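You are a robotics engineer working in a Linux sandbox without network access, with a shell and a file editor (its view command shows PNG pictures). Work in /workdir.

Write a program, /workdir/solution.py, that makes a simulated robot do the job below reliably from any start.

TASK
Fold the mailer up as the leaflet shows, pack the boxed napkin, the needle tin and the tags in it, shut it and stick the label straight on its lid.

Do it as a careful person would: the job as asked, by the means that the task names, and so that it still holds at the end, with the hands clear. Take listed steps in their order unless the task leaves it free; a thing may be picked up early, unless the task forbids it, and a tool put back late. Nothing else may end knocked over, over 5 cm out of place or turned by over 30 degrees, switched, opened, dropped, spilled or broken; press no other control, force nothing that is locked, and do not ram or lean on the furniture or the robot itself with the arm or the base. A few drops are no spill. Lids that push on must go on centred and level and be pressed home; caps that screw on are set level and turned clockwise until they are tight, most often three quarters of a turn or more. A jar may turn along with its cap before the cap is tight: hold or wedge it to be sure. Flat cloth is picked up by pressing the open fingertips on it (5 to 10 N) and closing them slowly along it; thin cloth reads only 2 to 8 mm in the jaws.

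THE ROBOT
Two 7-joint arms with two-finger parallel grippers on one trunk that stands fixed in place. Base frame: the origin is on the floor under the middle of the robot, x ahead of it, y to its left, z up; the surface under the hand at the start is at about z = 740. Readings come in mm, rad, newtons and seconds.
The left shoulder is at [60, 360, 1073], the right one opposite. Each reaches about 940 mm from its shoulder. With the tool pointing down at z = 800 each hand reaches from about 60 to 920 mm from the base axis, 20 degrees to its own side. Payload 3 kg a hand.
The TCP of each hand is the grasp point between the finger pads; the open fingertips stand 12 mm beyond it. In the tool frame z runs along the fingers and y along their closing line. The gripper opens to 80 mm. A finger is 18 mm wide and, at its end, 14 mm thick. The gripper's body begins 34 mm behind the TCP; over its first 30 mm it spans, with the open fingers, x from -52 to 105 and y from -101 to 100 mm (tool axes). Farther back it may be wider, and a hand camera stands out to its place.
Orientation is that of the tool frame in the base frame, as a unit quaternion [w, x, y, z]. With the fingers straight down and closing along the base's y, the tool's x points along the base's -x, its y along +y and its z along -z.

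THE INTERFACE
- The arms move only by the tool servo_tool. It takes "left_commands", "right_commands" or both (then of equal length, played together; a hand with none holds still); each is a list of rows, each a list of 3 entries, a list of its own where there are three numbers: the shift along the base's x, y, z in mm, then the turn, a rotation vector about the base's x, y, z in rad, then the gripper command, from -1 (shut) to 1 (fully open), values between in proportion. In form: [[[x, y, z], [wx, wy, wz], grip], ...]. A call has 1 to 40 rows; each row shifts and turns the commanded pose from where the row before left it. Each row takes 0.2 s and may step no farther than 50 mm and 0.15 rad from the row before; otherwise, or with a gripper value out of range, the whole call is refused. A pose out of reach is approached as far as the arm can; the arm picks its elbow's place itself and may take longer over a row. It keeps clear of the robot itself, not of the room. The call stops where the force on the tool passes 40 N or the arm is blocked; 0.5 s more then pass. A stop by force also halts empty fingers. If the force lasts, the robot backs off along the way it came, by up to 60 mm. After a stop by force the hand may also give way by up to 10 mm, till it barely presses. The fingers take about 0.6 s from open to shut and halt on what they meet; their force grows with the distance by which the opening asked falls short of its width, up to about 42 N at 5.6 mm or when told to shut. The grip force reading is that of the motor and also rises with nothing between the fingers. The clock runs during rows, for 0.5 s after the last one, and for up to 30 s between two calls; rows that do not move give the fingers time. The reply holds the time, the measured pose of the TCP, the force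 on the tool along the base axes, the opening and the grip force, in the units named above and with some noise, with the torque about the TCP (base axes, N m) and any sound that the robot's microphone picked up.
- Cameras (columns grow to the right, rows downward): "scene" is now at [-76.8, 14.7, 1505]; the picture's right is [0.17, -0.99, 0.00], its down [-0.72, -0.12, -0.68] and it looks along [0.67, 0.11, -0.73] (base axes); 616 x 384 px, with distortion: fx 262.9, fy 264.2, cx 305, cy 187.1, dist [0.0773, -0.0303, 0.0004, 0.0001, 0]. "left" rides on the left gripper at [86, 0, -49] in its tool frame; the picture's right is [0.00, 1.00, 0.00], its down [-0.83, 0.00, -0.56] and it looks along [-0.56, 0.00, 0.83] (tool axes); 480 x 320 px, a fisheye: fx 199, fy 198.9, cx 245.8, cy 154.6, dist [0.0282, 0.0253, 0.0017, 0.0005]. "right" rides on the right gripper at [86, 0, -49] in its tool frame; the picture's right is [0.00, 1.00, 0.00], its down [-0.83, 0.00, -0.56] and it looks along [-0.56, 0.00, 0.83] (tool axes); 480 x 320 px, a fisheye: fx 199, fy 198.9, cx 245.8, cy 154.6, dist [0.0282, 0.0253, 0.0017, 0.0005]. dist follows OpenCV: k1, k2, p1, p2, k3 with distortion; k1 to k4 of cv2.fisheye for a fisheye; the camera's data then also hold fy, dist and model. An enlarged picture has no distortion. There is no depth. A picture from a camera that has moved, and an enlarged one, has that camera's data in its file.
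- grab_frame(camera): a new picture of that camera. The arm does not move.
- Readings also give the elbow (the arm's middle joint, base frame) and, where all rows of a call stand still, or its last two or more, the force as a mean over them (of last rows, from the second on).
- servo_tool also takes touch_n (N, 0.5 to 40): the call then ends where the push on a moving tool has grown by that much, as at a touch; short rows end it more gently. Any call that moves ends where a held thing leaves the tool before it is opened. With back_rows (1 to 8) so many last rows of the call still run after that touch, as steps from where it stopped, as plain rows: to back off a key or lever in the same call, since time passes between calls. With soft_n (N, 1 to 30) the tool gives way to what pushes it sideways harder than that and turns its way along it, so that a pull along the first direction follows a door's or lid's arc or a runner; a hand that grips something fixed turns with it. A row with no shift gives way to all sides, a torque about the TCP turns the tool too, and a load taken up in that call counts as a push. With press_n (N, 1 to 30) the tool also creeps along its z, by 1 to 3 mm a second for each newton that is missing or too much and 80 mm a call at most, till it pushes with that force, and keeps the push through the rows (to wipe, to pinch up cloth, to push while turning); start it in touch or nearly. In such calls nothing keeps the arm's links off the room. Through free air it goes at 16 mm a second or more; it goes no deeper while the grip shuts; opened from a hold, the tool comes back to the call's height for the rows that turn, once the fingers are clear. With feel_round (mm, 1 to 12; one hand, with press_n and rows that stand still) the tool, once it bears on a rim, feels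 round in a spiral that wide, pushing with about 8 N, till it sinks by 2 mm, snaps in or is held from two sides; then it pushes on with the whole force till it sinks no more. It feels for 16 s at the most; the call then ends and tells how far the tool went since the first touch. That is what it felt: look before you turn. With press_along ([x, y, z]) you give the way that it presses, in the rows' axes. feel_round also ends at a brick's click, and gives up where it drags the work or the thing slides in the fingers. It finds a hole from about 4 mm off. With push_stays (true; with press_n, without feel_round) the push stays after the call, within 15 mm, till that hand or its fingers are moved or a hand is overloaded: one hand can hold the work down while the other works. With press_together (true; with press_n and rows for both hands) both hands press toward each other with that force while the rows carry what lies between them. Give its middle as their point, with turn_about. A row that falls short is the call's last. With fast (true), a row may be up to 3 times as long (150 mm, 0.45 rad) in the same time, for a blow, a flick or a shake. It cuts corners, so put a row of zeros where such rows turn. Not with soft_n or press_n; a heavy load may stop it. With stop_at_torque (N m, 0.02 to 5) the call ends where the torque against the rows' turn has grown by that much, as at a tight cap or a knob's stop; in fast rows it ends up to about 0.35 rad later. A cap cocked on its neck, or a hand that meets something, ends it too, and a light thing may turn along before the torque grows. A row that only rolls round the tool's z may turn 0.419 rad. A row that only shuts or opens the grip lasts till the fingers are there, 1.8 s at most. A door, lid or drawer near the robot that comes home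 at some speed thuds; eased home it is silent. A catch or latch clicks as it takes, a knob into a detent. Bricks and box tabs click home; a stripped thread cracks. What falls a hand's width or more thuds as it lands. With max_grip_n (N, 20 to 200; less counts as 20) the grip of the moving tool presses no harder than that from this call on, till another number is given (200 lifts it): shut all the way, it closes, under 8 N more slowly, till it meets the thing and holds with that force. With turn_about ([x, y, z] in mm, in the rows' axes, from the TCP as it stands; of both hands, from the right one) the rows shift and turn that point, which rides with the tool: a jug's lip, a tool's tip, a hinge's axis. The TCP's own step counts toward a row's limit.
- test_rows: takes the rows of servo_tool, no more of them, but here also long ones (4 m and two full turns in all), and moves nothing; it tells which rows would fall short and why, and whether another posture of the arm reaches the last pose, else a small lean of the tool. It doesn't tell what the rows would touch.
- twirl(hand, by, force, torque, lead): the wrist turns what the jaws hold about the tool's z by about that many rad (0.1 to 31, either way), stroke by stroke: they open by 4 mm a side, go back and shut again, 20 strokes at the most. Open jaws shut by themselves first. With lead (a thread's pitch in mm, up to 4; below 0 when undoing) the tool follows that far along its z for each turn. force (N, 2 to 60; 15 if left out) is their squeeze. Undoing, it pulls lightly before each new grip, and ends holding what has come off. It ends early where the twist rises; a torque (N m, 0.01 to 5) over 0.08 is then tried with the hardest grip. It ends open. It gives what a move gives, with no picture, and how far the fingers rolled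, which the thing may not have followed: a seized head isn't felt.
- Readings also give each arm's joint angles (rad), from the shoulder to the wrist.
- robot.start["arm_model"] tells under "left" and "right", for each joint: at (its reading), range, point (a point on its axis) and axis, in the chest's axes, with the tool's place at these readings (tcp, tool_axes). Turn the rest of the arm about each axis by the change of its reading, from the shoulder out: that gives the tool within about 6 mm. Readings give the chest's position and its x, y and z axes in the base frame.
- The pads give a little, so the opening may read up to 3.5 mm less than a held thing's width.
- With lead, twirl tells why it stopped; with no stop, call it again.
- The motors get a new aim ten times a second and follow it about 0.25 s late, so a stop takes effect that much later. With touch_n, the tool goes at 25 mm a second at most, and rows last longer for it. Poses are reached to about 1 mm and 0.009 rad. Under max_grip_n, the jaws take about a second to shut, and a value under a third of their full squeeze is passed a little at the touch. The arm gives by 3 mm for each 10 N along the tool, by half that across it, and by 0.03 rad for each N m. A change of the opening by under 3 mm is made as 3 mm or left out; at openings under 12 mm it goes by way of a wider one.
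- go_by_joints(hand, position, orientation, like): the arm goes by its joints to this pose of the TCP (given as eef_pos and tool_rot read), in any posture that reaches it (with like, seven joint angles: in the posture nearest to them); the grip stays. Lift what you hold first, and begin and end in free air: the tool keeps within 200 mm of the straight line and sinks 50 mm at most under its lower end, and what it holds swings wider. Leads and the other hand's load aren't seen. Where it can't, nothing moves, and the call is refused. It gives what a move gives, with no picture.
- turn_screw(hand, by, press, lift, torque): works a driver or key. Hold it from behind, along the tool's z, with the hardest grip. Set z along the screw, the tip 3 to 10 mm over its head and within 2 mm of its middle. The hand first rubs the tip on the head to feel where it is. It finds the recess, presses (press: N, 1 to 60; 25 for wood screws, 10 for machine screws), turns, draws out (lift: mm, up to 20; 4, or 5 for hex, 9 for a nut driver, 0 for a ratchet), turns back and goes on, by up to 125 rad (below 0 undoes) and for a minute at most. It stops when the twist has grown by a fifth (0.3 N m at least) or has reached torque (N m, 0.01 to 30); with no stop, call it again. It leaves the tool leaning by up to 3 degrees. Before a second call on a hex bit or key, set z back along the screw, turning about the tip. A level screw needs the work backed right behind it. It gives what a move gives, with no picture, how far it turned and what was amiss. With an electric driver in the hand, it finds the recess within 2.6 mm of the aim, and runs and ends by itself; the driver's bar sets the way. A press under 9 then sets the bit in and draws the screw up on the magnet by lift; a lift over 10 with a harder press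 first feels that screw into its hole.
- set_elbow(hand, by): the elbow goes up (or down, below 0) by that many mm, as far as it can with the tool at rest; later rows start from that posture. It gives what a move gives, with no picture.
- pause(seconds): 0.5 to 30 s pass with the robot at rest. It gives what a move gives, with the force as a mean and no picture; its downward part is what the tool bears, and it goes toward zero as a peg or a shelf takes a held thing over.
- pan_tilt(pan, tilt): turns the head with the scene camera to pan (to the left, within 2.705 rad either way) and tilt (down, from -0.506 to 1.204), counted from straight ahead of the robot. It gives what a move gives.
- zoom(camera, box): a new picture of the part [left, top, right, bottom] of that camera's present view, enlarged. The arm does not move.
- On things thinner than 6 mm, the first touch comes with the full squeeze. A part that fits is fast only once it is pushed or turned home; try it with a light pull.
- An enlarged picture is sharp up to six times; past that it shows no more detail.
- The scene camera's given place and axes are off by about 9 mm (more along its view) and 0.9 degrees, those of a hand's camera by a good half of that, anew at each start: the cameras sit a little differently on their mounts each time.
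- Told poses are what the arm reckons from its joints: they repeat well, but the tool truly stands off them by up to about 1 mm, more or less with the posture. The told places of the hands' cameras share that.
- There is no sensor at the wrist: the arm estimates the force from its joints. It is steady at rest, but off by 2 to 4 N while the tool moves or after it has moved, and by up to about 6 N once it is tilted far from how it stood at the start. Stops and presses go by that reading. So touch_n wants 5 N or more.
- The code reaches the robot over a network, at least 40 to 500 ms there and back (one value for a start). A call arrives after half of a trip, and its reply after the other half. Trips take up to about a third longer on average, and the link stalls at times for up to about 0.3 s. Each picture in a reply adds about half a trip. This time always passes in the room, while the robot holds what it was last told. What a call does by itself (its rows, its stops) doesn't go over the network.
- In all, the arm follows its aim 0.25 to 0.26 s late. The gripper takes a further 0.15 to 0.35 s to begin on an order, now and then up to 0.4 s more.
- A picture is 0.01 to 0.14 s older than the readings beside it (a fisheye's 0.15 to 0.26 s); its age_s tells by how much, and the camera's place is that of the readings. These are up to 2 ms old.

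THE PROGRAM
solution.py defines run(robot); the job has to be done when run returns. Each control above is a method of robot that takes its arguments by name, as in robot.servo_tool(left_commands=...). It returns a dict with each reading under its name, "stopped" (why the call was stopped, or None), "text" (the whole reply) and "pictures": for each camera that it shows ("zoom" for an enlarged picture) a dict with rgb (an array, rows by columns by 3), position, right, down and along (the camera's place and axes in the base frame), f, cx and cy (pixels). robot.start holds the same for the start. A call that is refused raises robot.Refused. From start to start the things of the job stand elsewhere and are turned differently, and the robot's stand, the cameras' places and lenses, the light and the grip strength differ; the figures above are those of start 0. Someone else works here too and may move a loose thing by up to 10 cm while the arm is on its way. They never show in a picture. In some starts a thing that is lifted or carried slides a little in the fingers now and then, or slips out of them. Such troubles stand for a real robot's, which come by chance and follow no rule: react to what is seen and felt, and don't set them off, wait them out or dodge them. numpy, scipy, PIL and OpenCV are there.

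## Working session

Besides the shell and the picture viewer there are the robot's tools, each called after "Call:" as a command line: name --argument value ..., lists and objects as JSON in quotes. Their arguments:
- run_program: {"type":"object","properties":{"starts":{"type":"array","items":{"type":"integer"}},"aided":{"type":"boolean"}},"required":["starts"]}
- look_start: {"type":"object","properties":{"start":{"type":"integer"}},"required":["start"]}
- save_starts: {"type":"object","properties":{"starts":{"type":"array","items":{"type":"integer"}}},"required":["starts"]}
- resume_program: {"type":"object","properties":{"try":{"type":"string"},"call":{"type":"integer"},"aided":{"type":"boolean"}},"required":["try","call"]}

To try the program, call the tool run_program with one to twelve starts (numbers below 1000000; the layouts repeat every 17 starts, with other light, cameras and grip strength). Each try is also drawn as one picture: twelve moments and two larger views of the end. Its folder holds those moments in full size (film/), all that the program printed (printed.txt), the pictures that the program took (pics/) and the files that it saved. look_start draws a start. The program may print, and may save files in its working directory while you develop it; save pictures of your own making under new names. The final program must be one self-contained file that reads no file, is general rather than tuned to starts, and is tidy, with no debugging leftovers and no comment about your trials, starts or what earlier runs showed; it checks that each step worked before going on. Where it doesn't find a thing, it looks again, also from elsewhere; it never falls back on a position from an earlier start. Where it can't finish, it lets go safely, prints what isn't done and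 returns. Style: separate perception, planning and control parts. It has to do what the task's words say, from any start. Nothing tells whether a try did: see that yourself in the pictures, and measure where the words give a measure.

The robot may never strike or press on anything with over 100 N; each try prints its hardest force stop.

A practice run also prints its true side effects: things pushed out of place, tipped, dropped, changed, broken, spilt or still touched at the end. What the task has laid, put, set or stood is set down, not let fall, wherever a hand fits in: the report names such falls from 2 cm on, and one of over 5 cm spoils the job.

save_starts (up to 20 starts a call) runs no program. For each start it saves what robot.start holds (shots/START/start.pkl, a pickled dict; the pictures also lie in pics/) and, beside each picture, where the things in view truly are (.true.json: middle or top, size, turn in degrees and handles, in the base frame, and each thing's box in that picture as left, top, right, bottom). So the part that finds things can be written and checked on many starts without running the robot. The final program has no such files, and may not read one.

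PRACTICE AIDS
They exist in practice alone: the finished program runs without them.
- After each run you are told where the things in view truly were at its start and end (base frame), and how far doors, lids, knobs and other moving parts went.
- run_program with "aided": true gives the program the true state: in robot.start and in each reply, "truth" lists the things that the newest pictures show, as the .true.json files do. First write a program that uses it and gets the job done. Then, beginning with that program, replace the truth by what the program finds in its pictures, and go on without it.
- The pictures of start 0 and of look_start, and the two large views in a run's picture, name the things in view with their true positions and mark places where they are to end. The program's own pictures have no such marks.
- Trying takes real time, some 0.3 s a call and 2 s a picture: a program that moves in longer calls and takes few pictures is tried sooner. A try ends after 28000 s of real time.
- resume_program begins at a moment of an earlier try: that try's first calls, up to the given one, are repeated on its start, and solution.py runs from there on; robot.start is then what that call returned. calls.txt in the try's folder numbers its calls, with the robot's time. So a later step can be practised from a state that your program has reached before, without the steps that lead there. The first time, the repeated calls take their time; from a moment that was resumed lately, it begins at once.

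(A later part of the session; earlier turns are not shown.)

View /workdir/view/s.png

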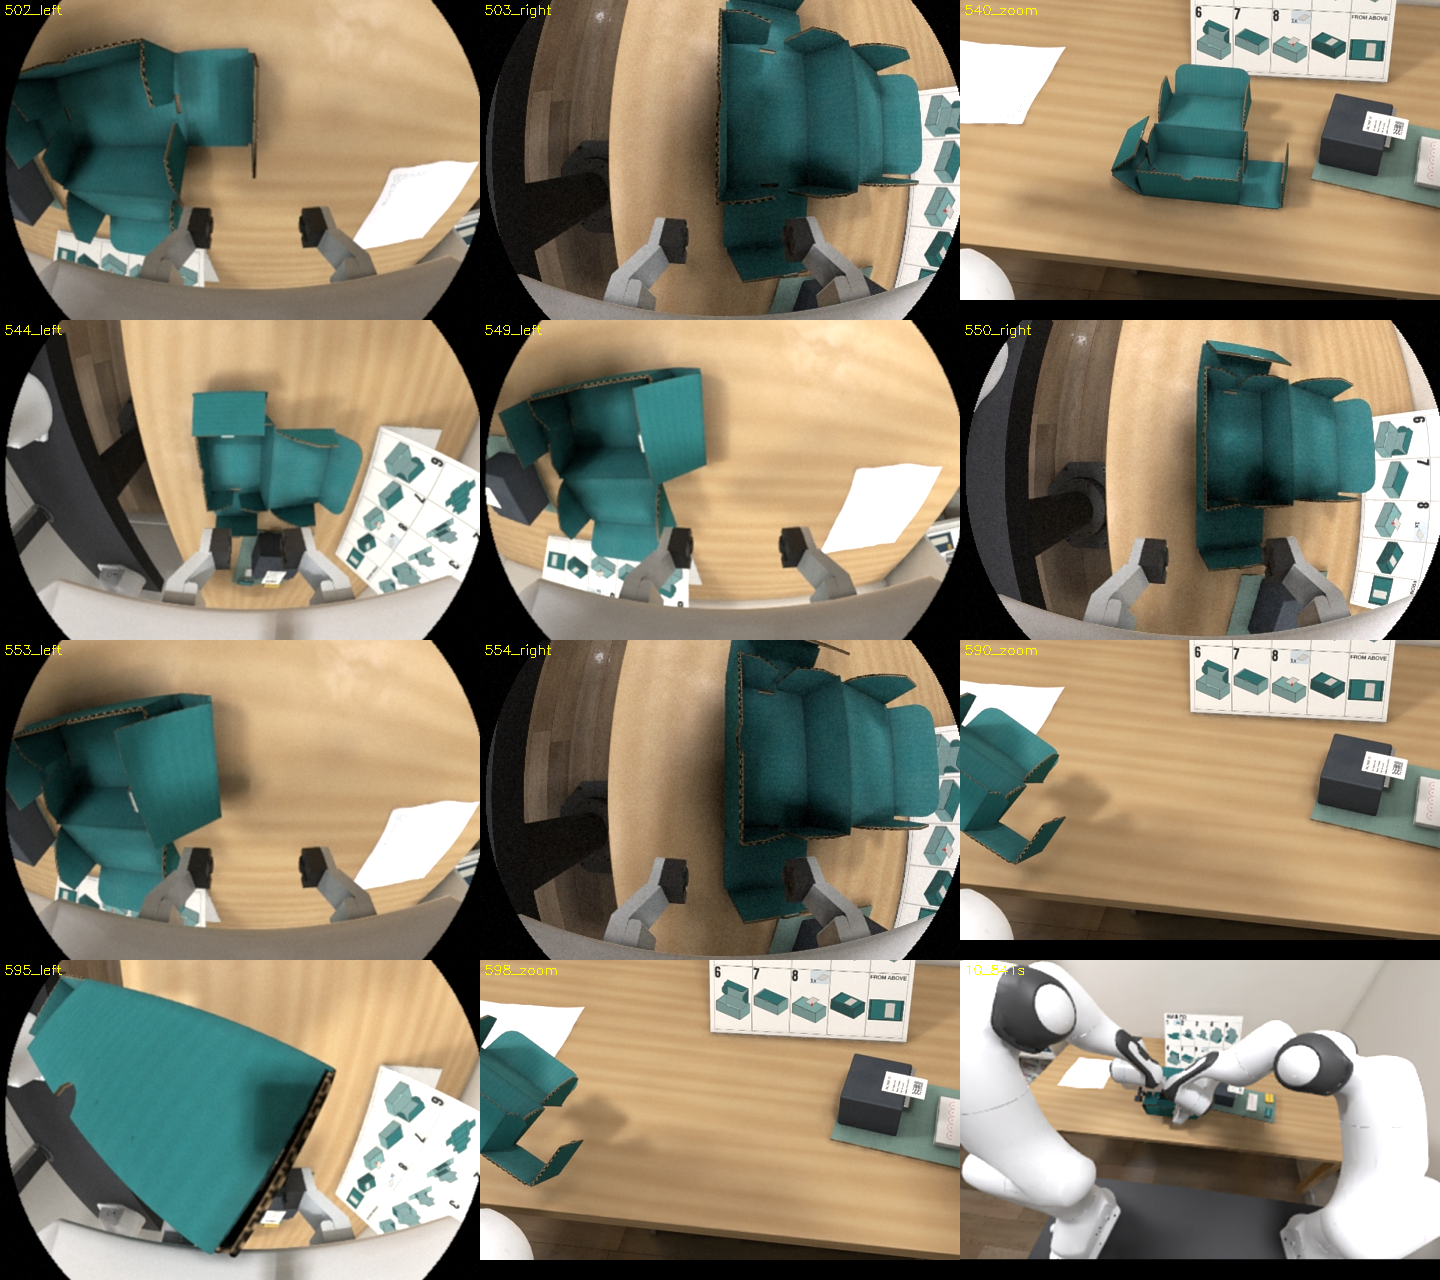

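```bash
cd /workdir; grep -rhi "out of reach" runs/*/printed.txt | cut -c1-330 | sort | uniq -c | sort -rn | head -30; echo; grep -rH "held thing left" runs/*/printed.txt | cut -c1-260 | tail -30; cat dev.py; cat cfg.json; cat L.sh
```

```text
      3 Trying to lock the left wall: a pose was out of reach.
      3 Trying to fold the right ears in: a pose was out of reach.
      2 Trying to pack the needle tin: a pose was out of reach.
      1 right hand out of reach, approached as far as the arm can: row 6 (row 6: the arm is stretched; short by 5.0 mm and 0.0 rad)
      1 Trying to get the hands clear: a pose was out of reach.
      1 TROUBLE a pose was out of reach ['right_side:1521', '_side:1502', '_erect_back:1472', 'go:30', 'go:1092']
      1     ! ['right hand out of reach, approached as far as the arm can: row 9 (row 9: the arm would meet the other arm; sho']
      1     ! ['right hand out of reach, approached as far as the arm can: row 15 (row 15: the arm would meet the other arm; short by 28.0 mm and 0.0 rad)']
      1     ! ['right hand out of reach, approached as far as the arm can: row 15 (row 15: the arm would meet the other arm; s']
      1     ! ['right hand out of reach, approached as far as the arm can: row 14 (row 14: the arm would meet the other arm; short by 35.0 mm and 0.122 rad)']
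      1     ! ['right hand out of reach, approached as far as the arm can: row 11 (row 11: the arm would meet the other arm; short by 6.0 mm and 0.0 rad)']
      1     ! ['right hand out of reach, approached as far as the arm can: row 11 (row 11: the arm is stretched; short by 5.0 mm and 0.105 rad)', 'stopped in row 11 (right hand): the force on the tool passed its limit at 40 N (the readings are from after the stop); the commanded pose is now the measured one']
      1     ! ['left hand out of reach, approached as far as the arm can: row 8 (row 8: joint 5, 6 at its end (1 is at the shoulder); short by 15.0 mm and 0.14 rad)']
      1     ! ['left hand out of reach, approached as far as the arm can: row 21 (row 21: joint 2, 7 at its end (1 is at the shoulder); short by 11.0 mm and 0.14 rad)']
      1     ! ["right hand out of reach, approached as far as the arm can: row 19 (row 19: the arm would meet the robot's body; short by 23.0 mm and 0.0 rad)"]
      1     ! ["right hand out of reach, approached as far as the arm can: row 1 (row 1: the arm would meet the robot's body; short by 4.0 mm and 0.0 rad)"]
      1     ! ["right hand out of reach, approached as far as the arm can: row 1 (row 1: the arm can't take that pose from this posture; short by 0.0 mm and 0.07 rad)", 'stopped in row 1 (left hand): the force on the tool passed its limit at 40 N (the readings are from after the stop); the commanded pose is now the measured one']
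      1     ! ["left hand out of reach, approached as far as the arm can: row 17 (row 17: the arm would meet the robot's body; short by 10.0 mm and 0.07 rad)"]

runs/061_start13/printed.txt:    ! ['stopped in row 4 (right hand): the held thing left the tool; the commanded pose is now the measured one']
runs/062_start13/printed.txt:    ! ['stopped in row 4 (right hand): the held thing left the tool; the commanded pose is now the measured one']
runs/063_start13/printed.txt:    ! ['stopped in row 9 (right hand): the held thing left the tool; the commanded pose is now the measured one']
runs/065_start13/printed.txt:    ! ['stopped in row 3 (right hand): the held thing left the tool; the commanded pose is now the measured one']
runs/066_start13/printed.txt:    ! ['stopped in row 9 (right hand): the held thing left the tool; the commanded pose is now the measured one']
runs/067_start13/printed.txt:    ! ['stopped in row 3 (left hand): the held thing left the tool; the commanded pose is now the measured one']
runs/083_start15/printed.txt:   STOP _side:1512 stopped in row 9 (left hand): the held thing left the tool; the comman
runs/083_start15/printed.txt:   STOP _side:1512 stopped in row 9 (right hand): the held thing left the tool; the comma
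runs/110_start54/printed.txt:Trying to pack the needle tin: a swing was stopped: stopped (right hand): the held thing left the tool; the commanded pose is now the measured one.
runs/110_start67/printed.txt:Trying to pack the tags: a swing was stopped: stopped (right hand): the held thing left the tool; the commanded pose is now the measured one.
runs/111_start78/printed.txt:Trying to pack the needle tin: a swing was stopped: stopped (right hand): the held thing left the tool; the commanded pose is now the measured one.
runs/117_start83/printed.txt:Trying to lock the left wall: a move was stopped: stopped in row 8 (left hand): the held thing left the tool; the commanded pose is now the measured one.
import resource, pickle, os, sys, traceback, json, time
np.set_printoptions(precision=1, suppress=True, linewidth=200)
CFG=json.load(open('/workdir/cfg.json'))
NAMES={'front':'mailer front wall','back':'mailer back wall','lid':'mailer lid','tuck':'mailer tuck flap'}
for s_ in HANDS:
    for a_,b_ in (('outer','outer wall'),('top','wall top'),('inner','inner wall'),('front ear','front ear'),('back ear','back ear'),('wing','lid wing')): NAMES[f'{s_} {a_}']=f'mailer {s_} {b_}'
SHORT=lambda n:''.join(w[0] for w in n.split()) if ' ' in n else n[0].upper()
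T={}; FRESH=set(); LOG=open('log.txt','w'); PICS=open('pics.pkl','wb')
def log(*a): print(*a,file=LOG,flush=True)
def both(*a): print(*a,flush=True); log(*a)
def I(v): return '('+','.join('%d'%round(x) for x in v)+')'
def caller():
    for f in traceback.extract_stack()[::-1][2:]:
        if f.filename.endswith('solution.py') and f.name not in('go','grip','_play','call','_creep','rise','views','pause','<listcomp>','swing'): return f'{f.name}:{f.lineno}'
    return 'exp'
def angles(all_=False): return ' '.join(f"{SHORT(k)}{T[n]['now']:.{int(k in('front','back') and 86<T[n]['now']<93)}f}" for k,n in NAMES.items() if n in T and (all_ or not B or len(B[0].fixed)<12 or k in('lid','tuck','left wing','right wing')) and (all_ or n in FRESH) and abs(T[n]['now'])>1.5)
_call=Motion.call
def call(self,control,**kw):
    r=_call(self,control,**kw)
    if 'pictures' in r and r['pictures']: pickle.dump((control,kw,r['pictures'],r.get('truth'),r.get('time')),PICS)
    if r.get('truth') is not None: FRESH.clear()
    for t in r.get('truth') or []: T[t['name']]=t; FRESH.add(t['name'])
    if control=='go_by_joints': log('  swing',caller(),kw['hand'][0],'t%.0f'%r['time'],I(kw['position']),np.array(r[kw['hand']+'_joint angles']))
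    if control not in('grab_frame','zoom'):
        extra=[l[:150] for l in r['text'].split('\n') if not l.startswith(('time','left_','right_','chest','head pan','left joints allow','right joints allow','stops so far'))]
        if extra: log('   !',caller(),extra)
        if r['stopped']: log('   STOP',caller(),r['stopped'][:70])
    return r
Motion.call=call
_go=Motion.go
def go(self,moves,*a,**k):
    try: return _go(self,moves,*a,**k)
    finally: log(f"  {caller():22s} t{self.state['time']:.0f}",*[f"{h[0]} at{I(self.where(h))} lag{I((self.measured(h).position-self.aims[h].position)@self.frame.axes)} F{I(self.force(h))} w{self.width(h):.0f}" for h in moves],'|',angles()+(things(B[0]) if B else ''))
B=[]
Motion.go=go
_fit=fit_mailer
def fit_mailer(views,frame,folds,loose=None,**k):
    s=_fit(views,frame,folds,loose,**k); e=''
    if 'mailer' in T: m=T['mailer']; e='err%s yaw%.1f'%(s.frame.to_local(m['centre'])[:2],wrap(m['yaw']-s.frame.yaw))+('' if 'mailer' in FRESH else '(old)')
    log('  SEE',caller(),len(views),I(s.frame),'sup',s.support,'mis %.2f'%s.misfit,e,' '.join(f"{SHORT(n)}{s.folds[n]:.0f}/{T[NAMES[n]]['now']:.0f}" for n in loose or {} if NAMES[n] in FRESH))
    return s
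_fb=find_block
def find_block(views,name,block,*a,**k):
    t0=time.time(); b,sc=_fb(views,name,block,*a,**k); e=''
    if name in T: m=T[name]; e='err%s yaw%.1f z%.0f'%(b.frame.to_local(m['centre'])[:2],wrap(m['yaw']-b.frame.yaw,180),m['centre'][2]-740)+('' if name in FRESH else '(old)')
    log('  FIND',caller(),name,I(b.frame),'score %.2f'%sc,e,'%.1fs'%(time.time()-t0)); return b,sc
def things(b):
    out=''
    for n in (*ITEMS,'label'):
        if n in T and b.mailer:
            m=T[n]; p=b.mailer.to_local(m['centre'])
            if np.hypot(*p[:2])<160: out+=f" {n[-6:]}{I(p)}y{wrap(m['yaw']-T['mailer']['yaw'],180):.1f}"+(f"t{m['tilt']:.0f}" if m.get('tilt',0)>2 else '')
    return out
def key(st): return '/workdir/state/n_%.1f_%.0f_%.0f.pkl'%(st['time'],*[np.sum(st[h+'_eef_pos'])/3 for h in HANDS])
SAVED=('mailer','folds','seen_folds','things')
def save(b,name):
    b.motion.pause(0.5); room=b.planner.room.__dict__
    plain=lambda v:('B',tuple(v.frame),*v[1:]) if isinstance(v,Block) else ('F',*v) if isinstance(v,Frame) else {k:plain(x) for k,x in v.items()} if isinstance(v,dict) else v
    pickle.dump((name,{k:plain(v) for k,v in b.__dict__.items() if k not in('motion','eyes','planner','source')},room,{k:(c.gains,c.errors) for k,c in b.eyes.cameras.items()},b.eyes.scene.picture,{h:tuple(p) for h,p in b.motion.aims.items()},T),open(key(b.motion.state),'wb'))
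def nearest(st):
    import glob
    me=np.array([st['time'],*[np.sum(st[h+'_eef_pos'])/3 for h in HANDS]])
    def d(f): return np.abs((np.array([float(v) for v in os.path.basename(f)[2:-4].split('_')[:3]])-me)*(0.15,1,1)).sum()
    f=min(glob.glob('/workdir/state/n_*.pkl'),key=d); log('state',f,d(f)); return f
def load(robot):
    name,d,room,cams,scene,aims,t=pickle.load(open(nearest(robot.start),'rb')); T.update(t)
    rich=lambda v:Block(Frame(*v[1]),*v[2:]) if isinstance(v,tuple) and v[:1]==('B',) else Frame(*v[1:]) if isinstance(v,tuple) and v[:1]==('F',) else {k:rich(x) for k,x in v.items()} if isinstance(v,dict) else v
    robot.start['pictures']={k:scene for k in cams}; robot.start.setdefault('arm_model',pickle.load(open('/workdir/shots/0/start.pkl','rb'))['arm_model'])
    b=Bench(robot); b.__dict__.update({k:rich(v) for k,v in d.items()}); R=Room.__new__(Room); R.__dict__.update(room); b.planner=Planner(b.motion.arms,R,b.things)
    if name=='right_side' and not b.fixed:
        L=['front','back']+[f'{h} {p}' for h in HANDS for p in ('outer','top','inner','front ear','back ear')]; b.folds.update(dict.fromkeys(L,89.5)); b.fixed.update(L)
    for k,c in b.eyes.cameras.items(): c.gains,c.errors=cams[k]
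    b.eyes.scene=View(b.eyes.cameras['scene'],scene); b.motion.aims={h:Pose(*p) for h,p in aims.items()}; b.motion.frame=b.mailer
    return b,name
_T=Trouble.__init__
def tinit(self,*a):
    _T(self,*a); log('  TROUBLE',a,[f'{f.name}:{f.lineno}' for f in traceback.extract_stack()[:-1] if f.filename.endswith('solution.py')][-6:],angles(True))
Trouble.__init__=tinit
_lk=Bench.likeliest
def lk(self,views,st):
    r=_lk(self,views,st); sc=[int(agreement(views,self.mailer,{**self.folds,**a})) for a in st]
    log('  LIKE',caller(),*st[0],list(st[r].values()),'true',*['%.0f'%T.get(NAMES[p],{}).get('now',-999) for p in st[0]],{'/'.join(map(str,a.values())):v-max(sc) for a,v in zip(st,sc)}); return r
Bench.likeliest=lk
def run(robot):
    b,done=load(robot) if robot.start['time']>0 else (Bench(robot),None)
    if CFG.get('exp') and robot.start['time']>0:
        B.append(b); b.motion.aims={h:b.motion.measured(h).opened(b.motion.width(h)) for h in HANDS}; b.motion.call('zoom',camera='scene',box=[150,100,450,300])
        m=T['mailer']; b.mailer=b.motion.frame=Frame(*m['centre'][:2],m['yaw'])
        try: exec(open('/workdir/'+CFG['exp']).read(),{**globals(),'b':b,'motion':b.motion,'bench':b})
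        except Trouble as e: both('trouble',e)
        b.eyes.enlarged(b.mailer.to_base((0,40,30)),200); both('end',angles(True),things(b)); return
    B.append(b); S=steps(b)
    if done and CFG.get('from'): S[-1].action.__self__.wings_catch=False
    pass; names=[s.action.__name__ for s in S]; t0=time.time(); line=[]
    try:
        for step in [S[names.index(n)] for n in CFG.get('pre',[]) if done]+S[names.index(done)+1 if done else 0:]:
            n=step.action.__name__; log('==== begin',n)
            if not perform(b,step,CFG.get('attempts',4)): both('FAILED',n); break
            save(b,n); log('==',n,'t%.1f'%b.motion.state['time'],'r%.0f'%(time.time()-t0),'m%d'%(resource.getrusage(0).ru_maxrss//1024),I(b.mailer),angles(),things(b))
            if n==CFG.get('stop'): break
        if n!=CFG.get('stop'): leave(b)
    finally:
        if b.mailer: b.eyes.enlarged(b.mailer.to_base((0,40,30)),200); both('end r%.0f'%(time.time()-t0),angles(True),things(b))
        pickle.dump({k:(c.gains,c.errors) for k,c in b.eyes.cameras.items()},PICS); PICS.flush()

_load=load
def load(robot):
    if not CFG.get('from'): return _load(robot)
    import glob, PIL.Image as Im
    d=CFG['from']; n=int(d.split('start')[1])
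    def pic(f):
        p=json.load(open(f)); p['rgb']=np.array(Im.open(f[:-5]+'.png').convert('RGB')); return p
    fs=sorted(glob.glob(d+'/pics/*.json'),key=lambda f:int(os.path.basename(f).split('_')[0]))
    kinds=[f.split('_')[-1][:-5] for f in fs[3:12]]
    robot.start['pictures']={k:pic(d+f'/pics/000_{k}.json') for k in ('scene','left','right')}
    robot.start.setdefault('arm_model',pickle.load(open('/workdir/shots/0/start.pkl','rb'))['arm_model'])
    b=Bench(robot); cams=b.eyes.cameras
    scene=b.eyes.scene=View(cams['scene'],pic(fs[3])); views=[View(cams['scene'],pic(fs[4]),scene)]+[View(cams[k],pic(f)) for k,f in zip(kinds[2:8],fs[5:11])]
    rough=fit_mailer(views[1:4],find_blank(scene),{},reaches=(60,40,25))
    seen=fit_mailer(views,rough.frame,{},calibrate=cams.values(),reaches=(55,25,14,8,5,3,3))
    board,_=find_board([scene,views[-1]])
    b.planner=Planner(b.motion.arms,Room(scene,[scene,*views],seen.frame,board),b.things)
    label=Block(board.frame.moved(0,50),LABEL_WIDTH,LABEL_LENGTH,FEEDER_TOP,FEEDER_TOP)
    b.things.update({'board':board,'label':label,'feeder':feeder_under(label)})
    b.mailer=b.motion.frame=Frame(*CFG['mailer'])
    L=['front','back']+[f'{h} {p}' for h in HANDS for p in ('outer','top','inner','front ear','back ear')]; b.folds.update(dict.fromkeys(L,89.5)); b.fixed.update(L)
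    b.folds.update({'lid':-88,'tuck':CREASES['tuck'].rest,'left wing':90,'right wing':CREASES['right wing'].rest})
    return b,CFG['done']
_things=things
def things(b):
    out=_things(b)
    if 'mailer' in T and b.mailer: out=' M%s%.1f%s%s'%(I(b.mailer.to_local(T['mailer']['centre'])),wrap(T['mailer']['yaw']-b.mailer.yaw),' tilt%.0f'%T['mailer']['tilt'] if T['mailer'].get('tilt',0)>1 else '','' if 'mailer' in FRESH else 'old')+out
    return out
_go2=Motion.go
def go(self,moves,*a,**k):
    if CFG.get('fine') and caller().split(':')[0] in CFG['fine'] and len(moves)==1:
        (h,p),=moves.items()
        if isinstance(p,list) and 4<len(p)<14:
            for q in p:
                _go2(self,{h:q},*a,**k); o=OTHER[h]; log(f"      other at{I(self.where(o))} lag{I(self.lag(o))} F{I(self.force(o))}")
            return
    _go2(self,moves,*a,**k)
    if CFG.get('fine') and len(moves)==1: o=OTHER[next(iter(moves))]; log(f"      other at{I(self.where(o))} lag{I(self.lag(o))} F{I(self.force(o))}")
Motion.go=go
if CFG.get('slip'):
    _bd=Bench.bear_down; NB=[0]
    def bd(self,hand,pose,against=(0,0,0),**k):
        NB[0]+=1
        return _bd(self,hand,pose.shifted(9.0*(NB[0]==1)),against,**k)
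    Bench.bear_down=bd
    _st=Finishing._steadied
    def st(self,*ways,step):
        if NB[0]==2 and len(ways)==2:   # skip the tucking: press the lid down with the flap outside
            self.hold=WALL_HOLD
            return _st(self,[round_lid(a,106,1) for a in (105,120,135,150,165)]+[round_lid(170,125,1)],ways[1],step=6)
        return _st(self,*ways,step=step)
    Finishing._steadied=st
{"from":"/workdir/runs/111_start69","mailer":[494,233.2,-88.9],"done":"tags","stop":"lid","attempts":4,"fine":["none"],"slip":1}
#!/bin/sh
# L.sh run from_step [n lines] [width]
awk -v s="$2" '$0 ~ "==== begin "s {p=1} p' /workdir/runs/$1*/log.txt | grep -v '^  swing' | sed -e 's/  */ /g' | head -${3:-60} | cut -c1-${4:-190}
```

```bash
cd /workdir; cat src/p5_planner.py | head -260
```

```text
# =============================================================================
# Planning: where to work, and how to take things
# =============================================================================

class Planner:
    """Weighs poses by the arms' reach and by the room that the hands and the card have."""

    def __init__(self, arms, room, things):
        self.arms, self.room, self.things = arms, room, things

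    def crowding(self, points, margin, blocks=None, radius=0.0):
        """0 for a set of points or balls that has the margin all round, and 1 where it touches."""
        gap = self.room.clearance(points).min(-1)
        for block in self.things.values() if blocks is None else blocks:
            gap = np.minimum(gap, block.distance(points).min(-1))
        return (np.maximum(margin + radius - gap, 0) / margin) ** 2

    def hand_cost(self, hand, pose, frames, margin=20.0, blocks=None):
        """What speaks against a pose, in each row of frames."""
        points = to_base_all(frames, np.vstack([pose.position, pose.position + pose.axes.T, hand_points(pose)]))
        axes = np.swapaxes(points[:, 1:4] - points[:, :1], 1, 2)
        housing = self.arms[hand].upright(points[:, 0], axes).housing
        return (self.arms[hand].strain(points[:, 0], axes) + self.crowding(points[:, 4:], margin, blocks)
                + self.crowding(housing, margin, blocks, WRIST_RADIUS))

    def card_cost(self, frames, folds):
        """What speaks against the mailer lying in each row of frames."""
        rim = Mailer(folds).rim()
        middle = to_base_all(frames, [rim.mean(0)])[:, 0, 0]
        overhang = np.maximum(self.room.edge + 75 - middle, 0)
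        return self.crowding(to_base_all(frames, rim[::4]), 15.0) + (overhang / 25) ** 2

    def task_cost(self, task, frames, folds):
        cost = self.card_cost(frames, folds)
        cost += (np.maximum(self.room.edge + 22 - to_base_all(frames, task.borne)[..., 0].min(1), 0) / 20) ** 2
        return cost + sum(self.hand_cost(hand, pose, frames) for hand, pose in task.poses)

    def placement(self, task, folds, now):
        """Where the mailer is to lie for the task: now, if that is about as good as any place."""
        def cost(frames):
            off = np.column_stack([frames[:, :2] - task.nominal[:2], wrap(frames[:, 2] - task.nominal.yaw)])
            way = sum(self.card_cost(np.array([now.toward(Frame(*frame), share) for frame in frames]), folds)
                      for share in (0.4, 0.7))
            return ((off / (70, 70, task.leeway)) ** 2).sum(1) + 6 * self.task_cost(task, frames, folds) + way

        frames = task.nominal + grid(np.arange(-75, 126, 25), np.arange(-100, 126, 25), np.arange(-24, 25, 8))
        frames = frames[cost(frames).argmin()] + grid((-16, -8, 0, 8, 16), (-16, -8, 0, 8, 16), (-5, -2.5, 0, 2.5, 5))
        costs = cost(frames)
        return now if cost(np.array([now]))[0] < costs.min() + 0.7 else Frame(*frames[costs.argmin()])

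    def cage(self, now, goal):
        """A pose for each hand, in opposite notches of the flat blank, that can take it to the goal."""
        way = np.array([now.toward(goal, share) for share in np.linspace(0, 1, 5)])
        options = []
        for diagonal in (-1, 1):
            chosen, total = {}, 0.0
            for hand, side in SIDES.items():
                away = unit(now.to_local(self.arms[hand].shoulder)[:2])
                poses = [(in_corner(side, side * diagonal, tool(spin, *(lean * away))), lean)
                         for spin in (0, 90, 180, 270) for lean in (0, 12, 24)]
                costs = [self.hand_cost(hand, pose, way).max() + lean / 25 + 0.1 * self._twist(hand, pose, way)
                         for pose, lean in poses]
                chosen[hand], total = poses[np.argmin(costs)][0], total + min(costs)
            options.append((total, diagonal, chosen))
        return min(options)[2]

    def _twist(self, hand, pose, way):
        """How far the wrist is rolled from the middle of its range on a way; a jump over its stop counts heavily."""
        arm = self.arms[hand]
        rolls = np.array([arm.posture(Frame(*frame).place(pose))[6] for frame in way])
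        return np.abs(rolls - arm.limits[6].mean()).max() + 100 * (np.ptp(rolls) > np.pi)

    def carrier(self, now, goal, handles):
        """The one of the handles (hand, pose) by which the mailer can best be slid to the goal."""
        way = np.array([now.toward(goal, share) for share in np.linspace(0, 1, 4)])
        return min(handles, key=lambda handle: self.hand_cost(*handle, way).max() + 0.05 * self._twist(*handle, way))

    def posture(self, hand, poses):
        """Joint angles for the first pose from which all can be reached in a row, and the least room on that way."""
        arm, best = self.arms[hand], (None, -1.0)
        for elbow, twist, roll in itertools.product((0, -0.7, 0.7), (0, -1.6, 1.6), (-2.3, -0.8, 0.7)):
            way = [arm.posture(poses[0]) * (1, 1, 0, 1, 0, 1, 0) + (-elbow, 0, elbow, 0, twist, 0, roll)]
            for pose in poses:
                if way[-1] is not None:
                    way.append(arm.solve(pose, way[-1]))
            if way[-1] is not None:
                joints = np.concatenate([arm.forward(angles)[1][3:] for angles in way[1:]])
                room = min(*map(arm.room, way[1:]), (self.room.clearance(joints).min() - 70) / 150)
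                best = max(best, (way[1], room), key=lambda option: option[1])
        return best

    def label_grip(self):
        """The slant at which the right hand can best take the label."""
        label = self.things["label"].frame

        def merit(grip):
            poses = [label.place(pose) for pose in grip.taking()]
            crowding = self.crowding(hand_points(poses[1])[None], 30.0, [])[0]
            room = min(self.posture("right", poses)[1], 0.4)
            return room - crowding - abs(grip.slant) / 300 - 0.1 * (grip.slant > 15)

        return max((LabelGrip(slant, slant / 4.5) for slant in (0, -15, 15, -30, 30, -45, 45, -55)), key=merit)


class Picker:
    """Plans how the right hand gets an item into the box."""

    def __init__(self, planner, name, box):
        self.planner, self.box, self.item = planner, box, planner.things[name]
        self.blocks = [block for other, block in planner.things.items() if other not in (name, "board")]
        self.blocks.append(open_box(box))
        self.grips = grips(self.item, (0, -10, 10, -20, 20))

    def _hand_cost(self, pose, frames):
        return 4 * self.planner.hand_cost("right", pose, frames, 14.0, self.blocks)

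    def _grip_costs(self, frames):
        return np.array([self._hand_cost(grip.around(), frames) + abs(grip.offset) / 200
                         + 0.2 * (grip.span > self.item.width) for grip in self.grips])

    def _way_costs(self, ways):
        """What speaks against sliding the item through each series of frames, and taking it up at its end."""
        board, rim, ends = self.planner.things["board"], self.item.rim(10.0)[0], ways[:, -1]
        swept = to_base_all(ways.reshape(-1, 3), np.column_stack([rim, np.ones(len(rim))])).reshape(len(ways), -1, 3)
        blocks = [block for block in self.blocks if block.bottom < self.item.top] + [board] * (self.item.bottom < 1)
        tipped = ((board.distance(to_base_all(ends, [(0, 0, 0)]))[:, 0] > -5.9)
                  & (board.distance(swept[:, -len(rim):]).min(1) < 0))
        length = np.linalg.norm(ends[:, :2] - self.item.frame[:2], axis=1)
        return (self._grip_costs(ends).min(0) + 0.3 * tipped + length / 400
                + 4 * self.planner.crowding(swept, 6.0, blocks) + 5 * (ends[:, 0] < self.planner.room.edge + 60))

    @staticmethod
    def _ways(start, shifts):
        return np.array([[start.moved(*(share * shift[:2])) for share in (0.1, 0.4, 0.7, 1)] for shift in shifts])

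    def grip(self):
        """The best upright grip where the item lies, and what speaks against it."""
        costs = self._grip_costs([self.item.frame])[:, 0]
        return self.grips[costs.argmin()], costs.min()

    def _pushes(self):
        for heading, distance in itertools.product((0, 90, 180, 270), (25, 50, 70, 85, 110)):
            way = self._ways(self.item.frame, [rz(heading) @ (distance, 0, 0)])
            cost = self._way_costs(way)[0]
            for spin, along, across in itertools.product((0, 180), (0, -15), (0, -12, 12, -24, 24)):
                poses = pushing(self.item, heading, distance, spin, along, across)
                yield Shift(cost + max(self._hand_cost(pose, [self.item.frame])[0] for pose in poses)
                            + (abs(along) + abs(across)) / 100, *poses, False, Frame(*way[0, -1]))

    def _drags(self):
        """A leaning hand reaches farther, and one that is set askew keeps clear of more; the item turns to fit it."""
        frame = self.item.frame
        shifts = [rz(heading) @ (distance, 0, 0) for heading in range(0, 360, 15)
                  for distance in (40, 70, 100, 135, 170, 210)]
        for offset, skew in itertools.product((-48, 48) if self.item.length > 80 else (0,), (-20, 0, 20)):
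            start = frame.moved(offset, 0, skew).moved(-offset, 0)
            ways = self._ways(start, shifts)
            way_costs = self._way_costs(ways) + abs(skew) / 60 + 0.3
            for grip in grips(self.item, [offset], (0, -15, 15, -30, 30, -40, 40)):
                pose = grip.around(30 if skew else 20)
                floor = 5.0 * (hand_points(pose)[FINGER_POINTS:, 2].min() < self.item.top)
                moving = self._hand_cost(grip.around(0), ways.reshape(-1, 3)).reshape(len(ways), -1).max(1)
                costs = way_costs + abs(grip.lean) / 100 + floor + np.maximum(self._hand_cost(pose, [start]), moving)
                goal = Frame(*ways[costs.argmin(), -1])
                yield Shift(costs.min(), frame.local(start.place(pose)), frame.local(goal.place(pose)), True, goal)

    def shift(self):
        """The push or drag that best frees the item."""
        return min(itertools.chain(self._pushes(), self._drags()), key=lambda shift: shift.cost)

    def turned(self, grip):
        """Is it easier on the wrist to turn the item round on its way into the box?"""
        arm = self.planner.arms["right"]
        roll = arm.posture(self.item.frame.place(grip.around()))[6]
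        poses = [self.box.place(grip.in_box(0, turned)) for turned in (False, True)]
        return bool(np.argmin([abs(arm.posture(pose)[6] - roll) + 5 * arm.strain(*pose[:2]) for pose in poses]))
```

```bash
cd /workdir; grep -n -B14 -A22 "held thing left" runs/083_start15/printed.txt | cut -c1-220 | head -70; ls runs | grep -E "start(15|32|49|66|83|100)$"; grep -l "held thing left" runs/*/log.txt; grep -h -B3 -A4 "held thing left" runs/*/log.txt | grep -v swing | cut -c1-200 | head -80
```

```text
1:   STOP _side:1512 stopped in row 9 (left hand): the held thing left the tool; the comman
2-== left_side t830.5 r222 (532,210,-89) F91 lo90 lt84 li95 lfe90 lbe89 lw90 ri84 rfe98 rbe86
3:   STOP _side:1512 stopped in row 9 (right hand): the held thing left the tool; the comma
4-== right_side t929.1 r380 (521,210,-92) F91 lo90 lt82 li97 lfe90 ro90 rt93 ri86 rfe90 rbe89
5-end F91 B89 L-88 T66 lo90 lt82 li97 lfe90 lbe90 lw90 ro90 rt93 ri86 rfe90 rbe89 rw94
081_start15
082_start15
083_start15
084_start15
085_start15
086_start15
087_start15
109_start49
117_start83
runs/083_start15/log.txt
runs/088_start0/log.txt
runs/088_start10/log.txt
runs/089_start0/log.txt
runs/089_start10/log.txt
runs/090_start10/log.txt
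runs/095_start9/log.txt
runs/096_start9/log.txt
runs/097_start0/log.txt
runs/098_start0/log.txt
runs/098_start2/log.txt
runs/098_start3/log.txt
runs/099_start17/log.txt
runs/099_start18/log.txt
runs/099_start25/log.txt
runs/099_start26/log.txt
runs/106_start18/log.txt
runs/106_start21/log.txt
runs/106_start25/log.txt
runs/106_start26/log.txt
runs/106_start31/log.txt
runs/109_start39/log.txt
runs/109_start40/log.txt
runs/109_start42/log.txt
runs/109_start43/log.txt
runs/109_start44/log.txt
runs/109_start47/log.txt
runs/109_start48/log.txt
runs/109_start49/log.txt
runs/109_start50/log.txt
runs/110_start51/log.txt
runs/110_start52/log.txt
runs/110_start54/log.txt
runs/110_start55/log.txt
runs/110_start58/log.txt
runs/110_start59/log.txt
runs/110_start60/log.txt
runs/110_start62/log.txt
runs/110_start63/log.txt
runs/110_start64/log.txt
runs/110_start67/log.txt
  _side:1509             t800 l at(-209,7,98) lag(0,1,0) F(1,-2,1) w61 | F91 B82 lo47 lt7 li14 lfe94 rt6 ri84 rfe98 rbe87
  _side:1510             t805 l at(-77,7,78) lag(0,1,0) F(-1,-2,1) w61 | F91 B82 lo90 lt14 li72 lfe94 lbe90 lw90 rfe98 rbe86
  _side:1511             t809 l at(-67,7,29) lag(0,1,0) F(0,-1,4) w45 | F91 B82 lo88 lt15 li124 lfe94 lbe89 lw90 rfe98 rbe86
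   ! _side:1512 ['stopped in row 9 (left hand): the held thing left the tool; the commanded pose is now the measured one']
   STOP _side:1512 stopped in row 9 (left hand): the held thing left the tool; the comman
  _side:1512             t814 l at(-83,6,29) lag(0,0,0) F(3,0,0) w15 | F91 B82 lo90 lt47 li124 lfe90 lbe90 lw90 rfe98 rbe86
  _press_tab:1484        t819 l at(-88,7,24) lag(3,1,4) F(9,-1,12) w16 | F91 B82 lo90 lt73 li107 lfe90 lbe90 lw90 rfe98 rbe86
   ! _press_tab:1488 ['heard: click']
  _press_tab:1488        t820 l at(-89,7,23) lag(3,1,7) F(8,-3,18) w16 | F91 B82 lo90 lt80 li100 lfe90 lbe89 lw90 rfe98 rbe86
--
  _side:1509             t897 r at(210,5,98) lag(0,-1,0) F(1,1,2) w61 | F91 B89 lo90 lt82 li97 lfe90 lbe89 ro48 rt8 ri12
  _side:1510             t903 r at(77,4,79) lag(0,-2,1) F(2,0,2) w61 | F91 lo90 lt82 li97 lfe90 ro90 rt14 ri72 rfe98 rbe90
  _side:1511             t907 r at(68,4,29) lag(0,-2,0) F(3,1,4) w45 | F91 lo90 lt82 li97 lfe90 ro90 rt15 ri122 rfe98 rbe90
   ! _side:1512 ['stopped in row 9 (right hand): the held thing left the tool; the commanded pose is now the measured one']
   STOP _side:1512 stopped in row 9 (right hand): the held thing left the tool; the comma
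  _side:1512             t913 r at(83,6,29) lag(1,0,0) F(-2,-1,2) w15 | F91 lo90 lt82 li97 lfe90 ro90 rt44 ri126 rfe90 rbe90
  _press_tab:1484        t918 r at(89,7,24) lag(-2,1,5) F(-4,-1,9) w15 | F91 lo90 lt82 li97 lfe90 ro90 rt72 ri108 rfe90 rbe90
   ! _press_tab:1488 ['heard: click']
  _press_tab:1488        t919 r at(89,7,23) lag(-2,1,7) F(-3,0,12) w15 | F91 lo90 lt82 li97 lfe90 ro90 rt81 ri100 rfe90 rbe90
--
  _side:1876             t837 l at(-210,6,98) lag(0,0,0) F(0,-2,0) w62 | F91 B82 lo47 lt8 li14 rt4 ri86 rfe57 rbe91
  _side:1877             t843 l at(-76,7,79) lag(1,1,1) F(0,-3,2) w62 | F91 lo90 lt15 li70 lfe97 lbe90 lw91 rfe57 rbe91
  _side:1878             t847 l at(-67,7,30) lag(1,1,1) F(1,-4,1) w46 | F91 B82 lo88 lt17 li123 lfe95 lbe89 rfe57 rbe91
   ! _side:1879 ['stopped in row 9 (left hand): the held thing left the tool; the commanded pose is now the measured one']
   STOP _side:1879 stopped in row 9 (left hand): the held thing left the tool; the comman
  _side:1879             t853 l at(-82,6,29) lag(0,0,0) F(3,-2,1) w16 | F91 B83 lo90 lt50 li124 lfe90 lbe90 rfe57 rbe91
  _press_tab:1853        t858 l at(-87,7,24) lag(4,1,4) F(10,-5,9) w16 | F90 B83 lo90 lt75 li105 lfe90 lbe90 rfe57 rbe91
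   ! _press_tab:1857 ['heard: click']
  _press_tab:1857        t860 l at(-87,8,23) lag(4,1,6) F(10,-8,14) w16 | F90 B84 lo90 lt82 li98 lfe90 lbe89 rfe57 rbe91
--
  _side:1877             t832 l at(-77,6,78) lag(0,0,0) F(0,0,1) w62 | F91 B79 lo90 lt12 li74 lfe93 lbe90 rfe55 rbe88
  _side:1878             t835 l at(-67,5,29) lag(0,0,0) F(-1,0,2) w45 | F91 B79 lo89 lt13 li125 lfe93 lbe89 rfe55 rbe88
  _side:1879             t838 l at(-82,5,29) lag(1,-1,0) F(4,-2,0) w16 | F91 B79 lo90 lt45 li124 lfe91 lbe90 rfe55 rbe88
   ! _press_tab:1853 ['stopped in row 14 (left hand): the held thing left the tool; the commanded pose is now the measured one']
   STOP _press_tab:1853 stopped in row 14 (left hand): the held thing left the tool; the comma
  _press_tab:1853        t847 l at(-89,7,25) lag(2,1,6) F(8,-5,12) w17 | F91 B79 lo90 lt61 li119 lfe90 lbe90 rfe55 rbe88
  _press_tab:1857        t848 l at(-89,7,25) lag(2,1,8) F(7,-8,20) w17 | F91 B79 lo90 lt62 li117 lfe90 lbe90 rfe55 rbe88
  _press_tab:1857        t849 l at(-89,7,25) lag(2,1,11) F(6,-10,27) w17 | F90 B80 lo90 lt64 li116 lfe90 lbe90 rfe55 rbe88
  _press_tab:1857        t850 l at(-89,7,24) lag(2,1,14) F(6,-12,33) w17 | F91 B80 lo90 lt67 li113 lfe90 lbe90 rfe55 rbe88
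--
  _raise_wall:1881       t835 l at(-210,6,97) lag(0,0,-1) F(0,-3,0) w62 | F91 B80 lo46 lt6 li16 rt2 ri88 rfe97 rbe89
  _raise_wall:1882       t841 l at(-77,8,77) lag(0,2,-1) F(-1,-3,1) w62 | F91 B80 lo90 lt12 li75 lfe91 lbe90 rfe97 rbe89
  _raise_wall:1883       t845 l at(-67,7,28) lag(1,1,-1) F(0,-3,0) w45 | F91 B80 lo89 lt13 li127 lfe91 lbe89 rfe97 rbe89
   ! _side:1919 ['stopped in row 9 (left hand): the held thing left the tool; the commanded pose is now the measured one']
   STOP _side:1919 stopped in row 9 (left hand): the held thing left the tool; the comman
  _side:1919             t852 l at(-83,6,29) lag(0,0,0) F(2,-2,0) w15 | F91 B80 lo90 lt51 li122 lfe90 lbe90 rfe97 rbe89
  let_go:1658            t854 r at(47,-50,46) lag(-1,0,3) F(1,0,-1) w40 | F90 B80 lo90 lt49 li121 lfe90 lbe90 rfe97 rbe89
  let_go:1659            t856 r at(74,-49,80) lag(1,1,0) F(1,0,-3) w40 | F90 B80 lo90 lt49 li121 lfe90 lbe90 ri88 rfe97 rbe89
  _side:1922             t859 r at(135,61,160) lag(0,1,0) F(1,2,0) w49 | F90 B80 L-88 lo90 lt48 li122 lfe90 lbe90 lw91 rw96
  _draw_back_wall:1867   t862 r at(73,115,82) lag(0,0,0) F(0,3,1) w49 | F90 B80 L-88 T66 lo90 lt48 li122 lfe90 lbe90 rw96
  pinch:1653             t864 r at(74,115,81) lag(1,1,-1) F(3,3,0) w3 | F90 B80 L-88 T66 lo90 lt48 li122 lfe90 lbe90 rw90
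  _draw_back_wall:1869   t866 r at(75,105,84) lag(2,3,0) F(4,7,-1) w3 | B80 L-89 T66 lo90 lt48 li122 lfe90 lbe90 rbe89 rw91
   ! _press_tab:1889 ['stopped in row 15 (left hand): the held thing left the tool; the commanded pose is now the measured one']
   STOP _press_tab:1889 stopped in row 15 (left hand): the held thing left the tool; the comma
  _press_tab:1889        t876 l at(-90,7,24) lag(2,1,4) F(3,-3,11) w16 | B85 L-93 T66 lo90 lt70 li107 lfe90 lbe90 rbe89 rw89
  _press_tab:1893        t877 l at(-90,7,24) lag(1,1,7) F(2,-5,19) w15 | B85 L-93 T66 lo90 lt70 li107 lfe90 lbe90 rbe89 rw89
  _press_tab:1893        t878 l at(-90,8,23) lag(1,2,10) F(1,-8,27) w15 | B85 L-93 T66 lo90 lt70 li107 lfe90 lbe90 rbe89 rw89
  _press_tab:1893        t880 l at(-90,8,23) lag(1,2,13) F(0,-8,34) w15 | B85 L-93 T66 lo90 lt70 li107 lfe90 lbe90 rbe89 rw89
--
  pinch:1653             t950 r at(48,-51,46) lag(0,0,0) F(1,-1,-1) w3 | F90 lo51 lt40 li62 lfe89 lbe88 ri87 rfe97 rbe89
  _side:1907             t951 r at(48,-51,45) lag(0,0,2) F(-1,-2,4) w3 | F91 lo51 lt40 li62 lfe89 lbe88 ri87 rfe97 rbe89
  _side:1918             t963 l at(-68,5,30) lag(0,-1,0) F(-2,-2,-1) w45 | F91 B76 lo88 lt50 li89 lfe90 lbe89 rfe97 rbe89
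   ! _side:1919 ['stopped in row 8 (left hand): the held thing left the tool; the commanded pose is now the measured one']
   STOP _side:1919 stopped in row 8 (left hand): the held thing left the tool; the comman
  _side:1919             t969 l at(-82,6,30) lag(0,0,0) F(0,-3,0) w14 | F91 B77 lo90 lt52 li120 lfe90 lbe90 rfe97 rbe89
  let_go:1658            t972 r at(48,-50,45) lag(0,1,2) F(1,1,0) w40 | F90 B77 lo90 lt52 li120 lfe90 lbe90 rfe97 rbe89
  let_go:1659            t973 r at(73,-50,80) lag(0,0,0) F(-2,-1,-2) w40 | F90 B77 lo90 lt52 li120 lfe90 lbe90 rfe97 rbe89
  _side:1922             t977 r at(135,59,160) lag(0,-1,0) F(1,1,1) w49 | F90 B78 L-84 lo90 lt53 li120 lfe90 lbe90 lw93 rw89
--
  _raise_wall:1881       t1172 r at(210,6,98) lag(0,0,0) F(1,1,1) w62 | F91 B89 lo90 lt92 li88 lfe90 lbe89 ro48 rt5 ri13
  _raise_wall:1882       t1178 r at(77,6,78) lag(0,0,0) F(2,2,2) w62 | F91 lo90 lt92 li88 lfe90 ro90 rt11 ri75 rfe97 rbe90
  _raise_wall:1883       t1181 r at(68,6,30) lag(1,0,1) F(4,1,5) w45 | F91 lo90 lt92 li88 lfe90 ro90 rt12 ri124 rfe97 rbe91
   ! _side:1919 ['stopped in row 9 (right hand): the held thing left the tool; the commanded pose is now the measured one']
   STOP _side:1919 stopped in row 9 (right hand): the held thing left the tool; the comma
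  _side:1919             t1187 r at(83,6,29) lag(0,0,0) F(-2,0,2) w15 | F91 lo90 lt92 li88 lfe90 ro90 rt44 ri126 rfe90 rbe90
  _press_tab:1889        t1192 r at(89,7,25) lag(-2,1,5) F(-5,1,12) w16 | F91 lo90 lt92 li88 lfe90 ro90 rt60 ri120 rfe90 rbe90
  _press_tab:1893        t1194 r at(89,7,23) lag(-2,1,7) F(-4,-1,14) w16 | F91 lo90 lt92 li88 lfe90 ro90 rt75 ri105 rfe90 rbe90
   ! _press_tab:1893 ['heard: click']
--
  _side:1919             t774 l at(-82,6,28) lag(0,0,-1) F(3,-2,0) w17 | F91 B78 lo90 lt43 li125 lfe92 lbe90 rfe101 rbe80
```

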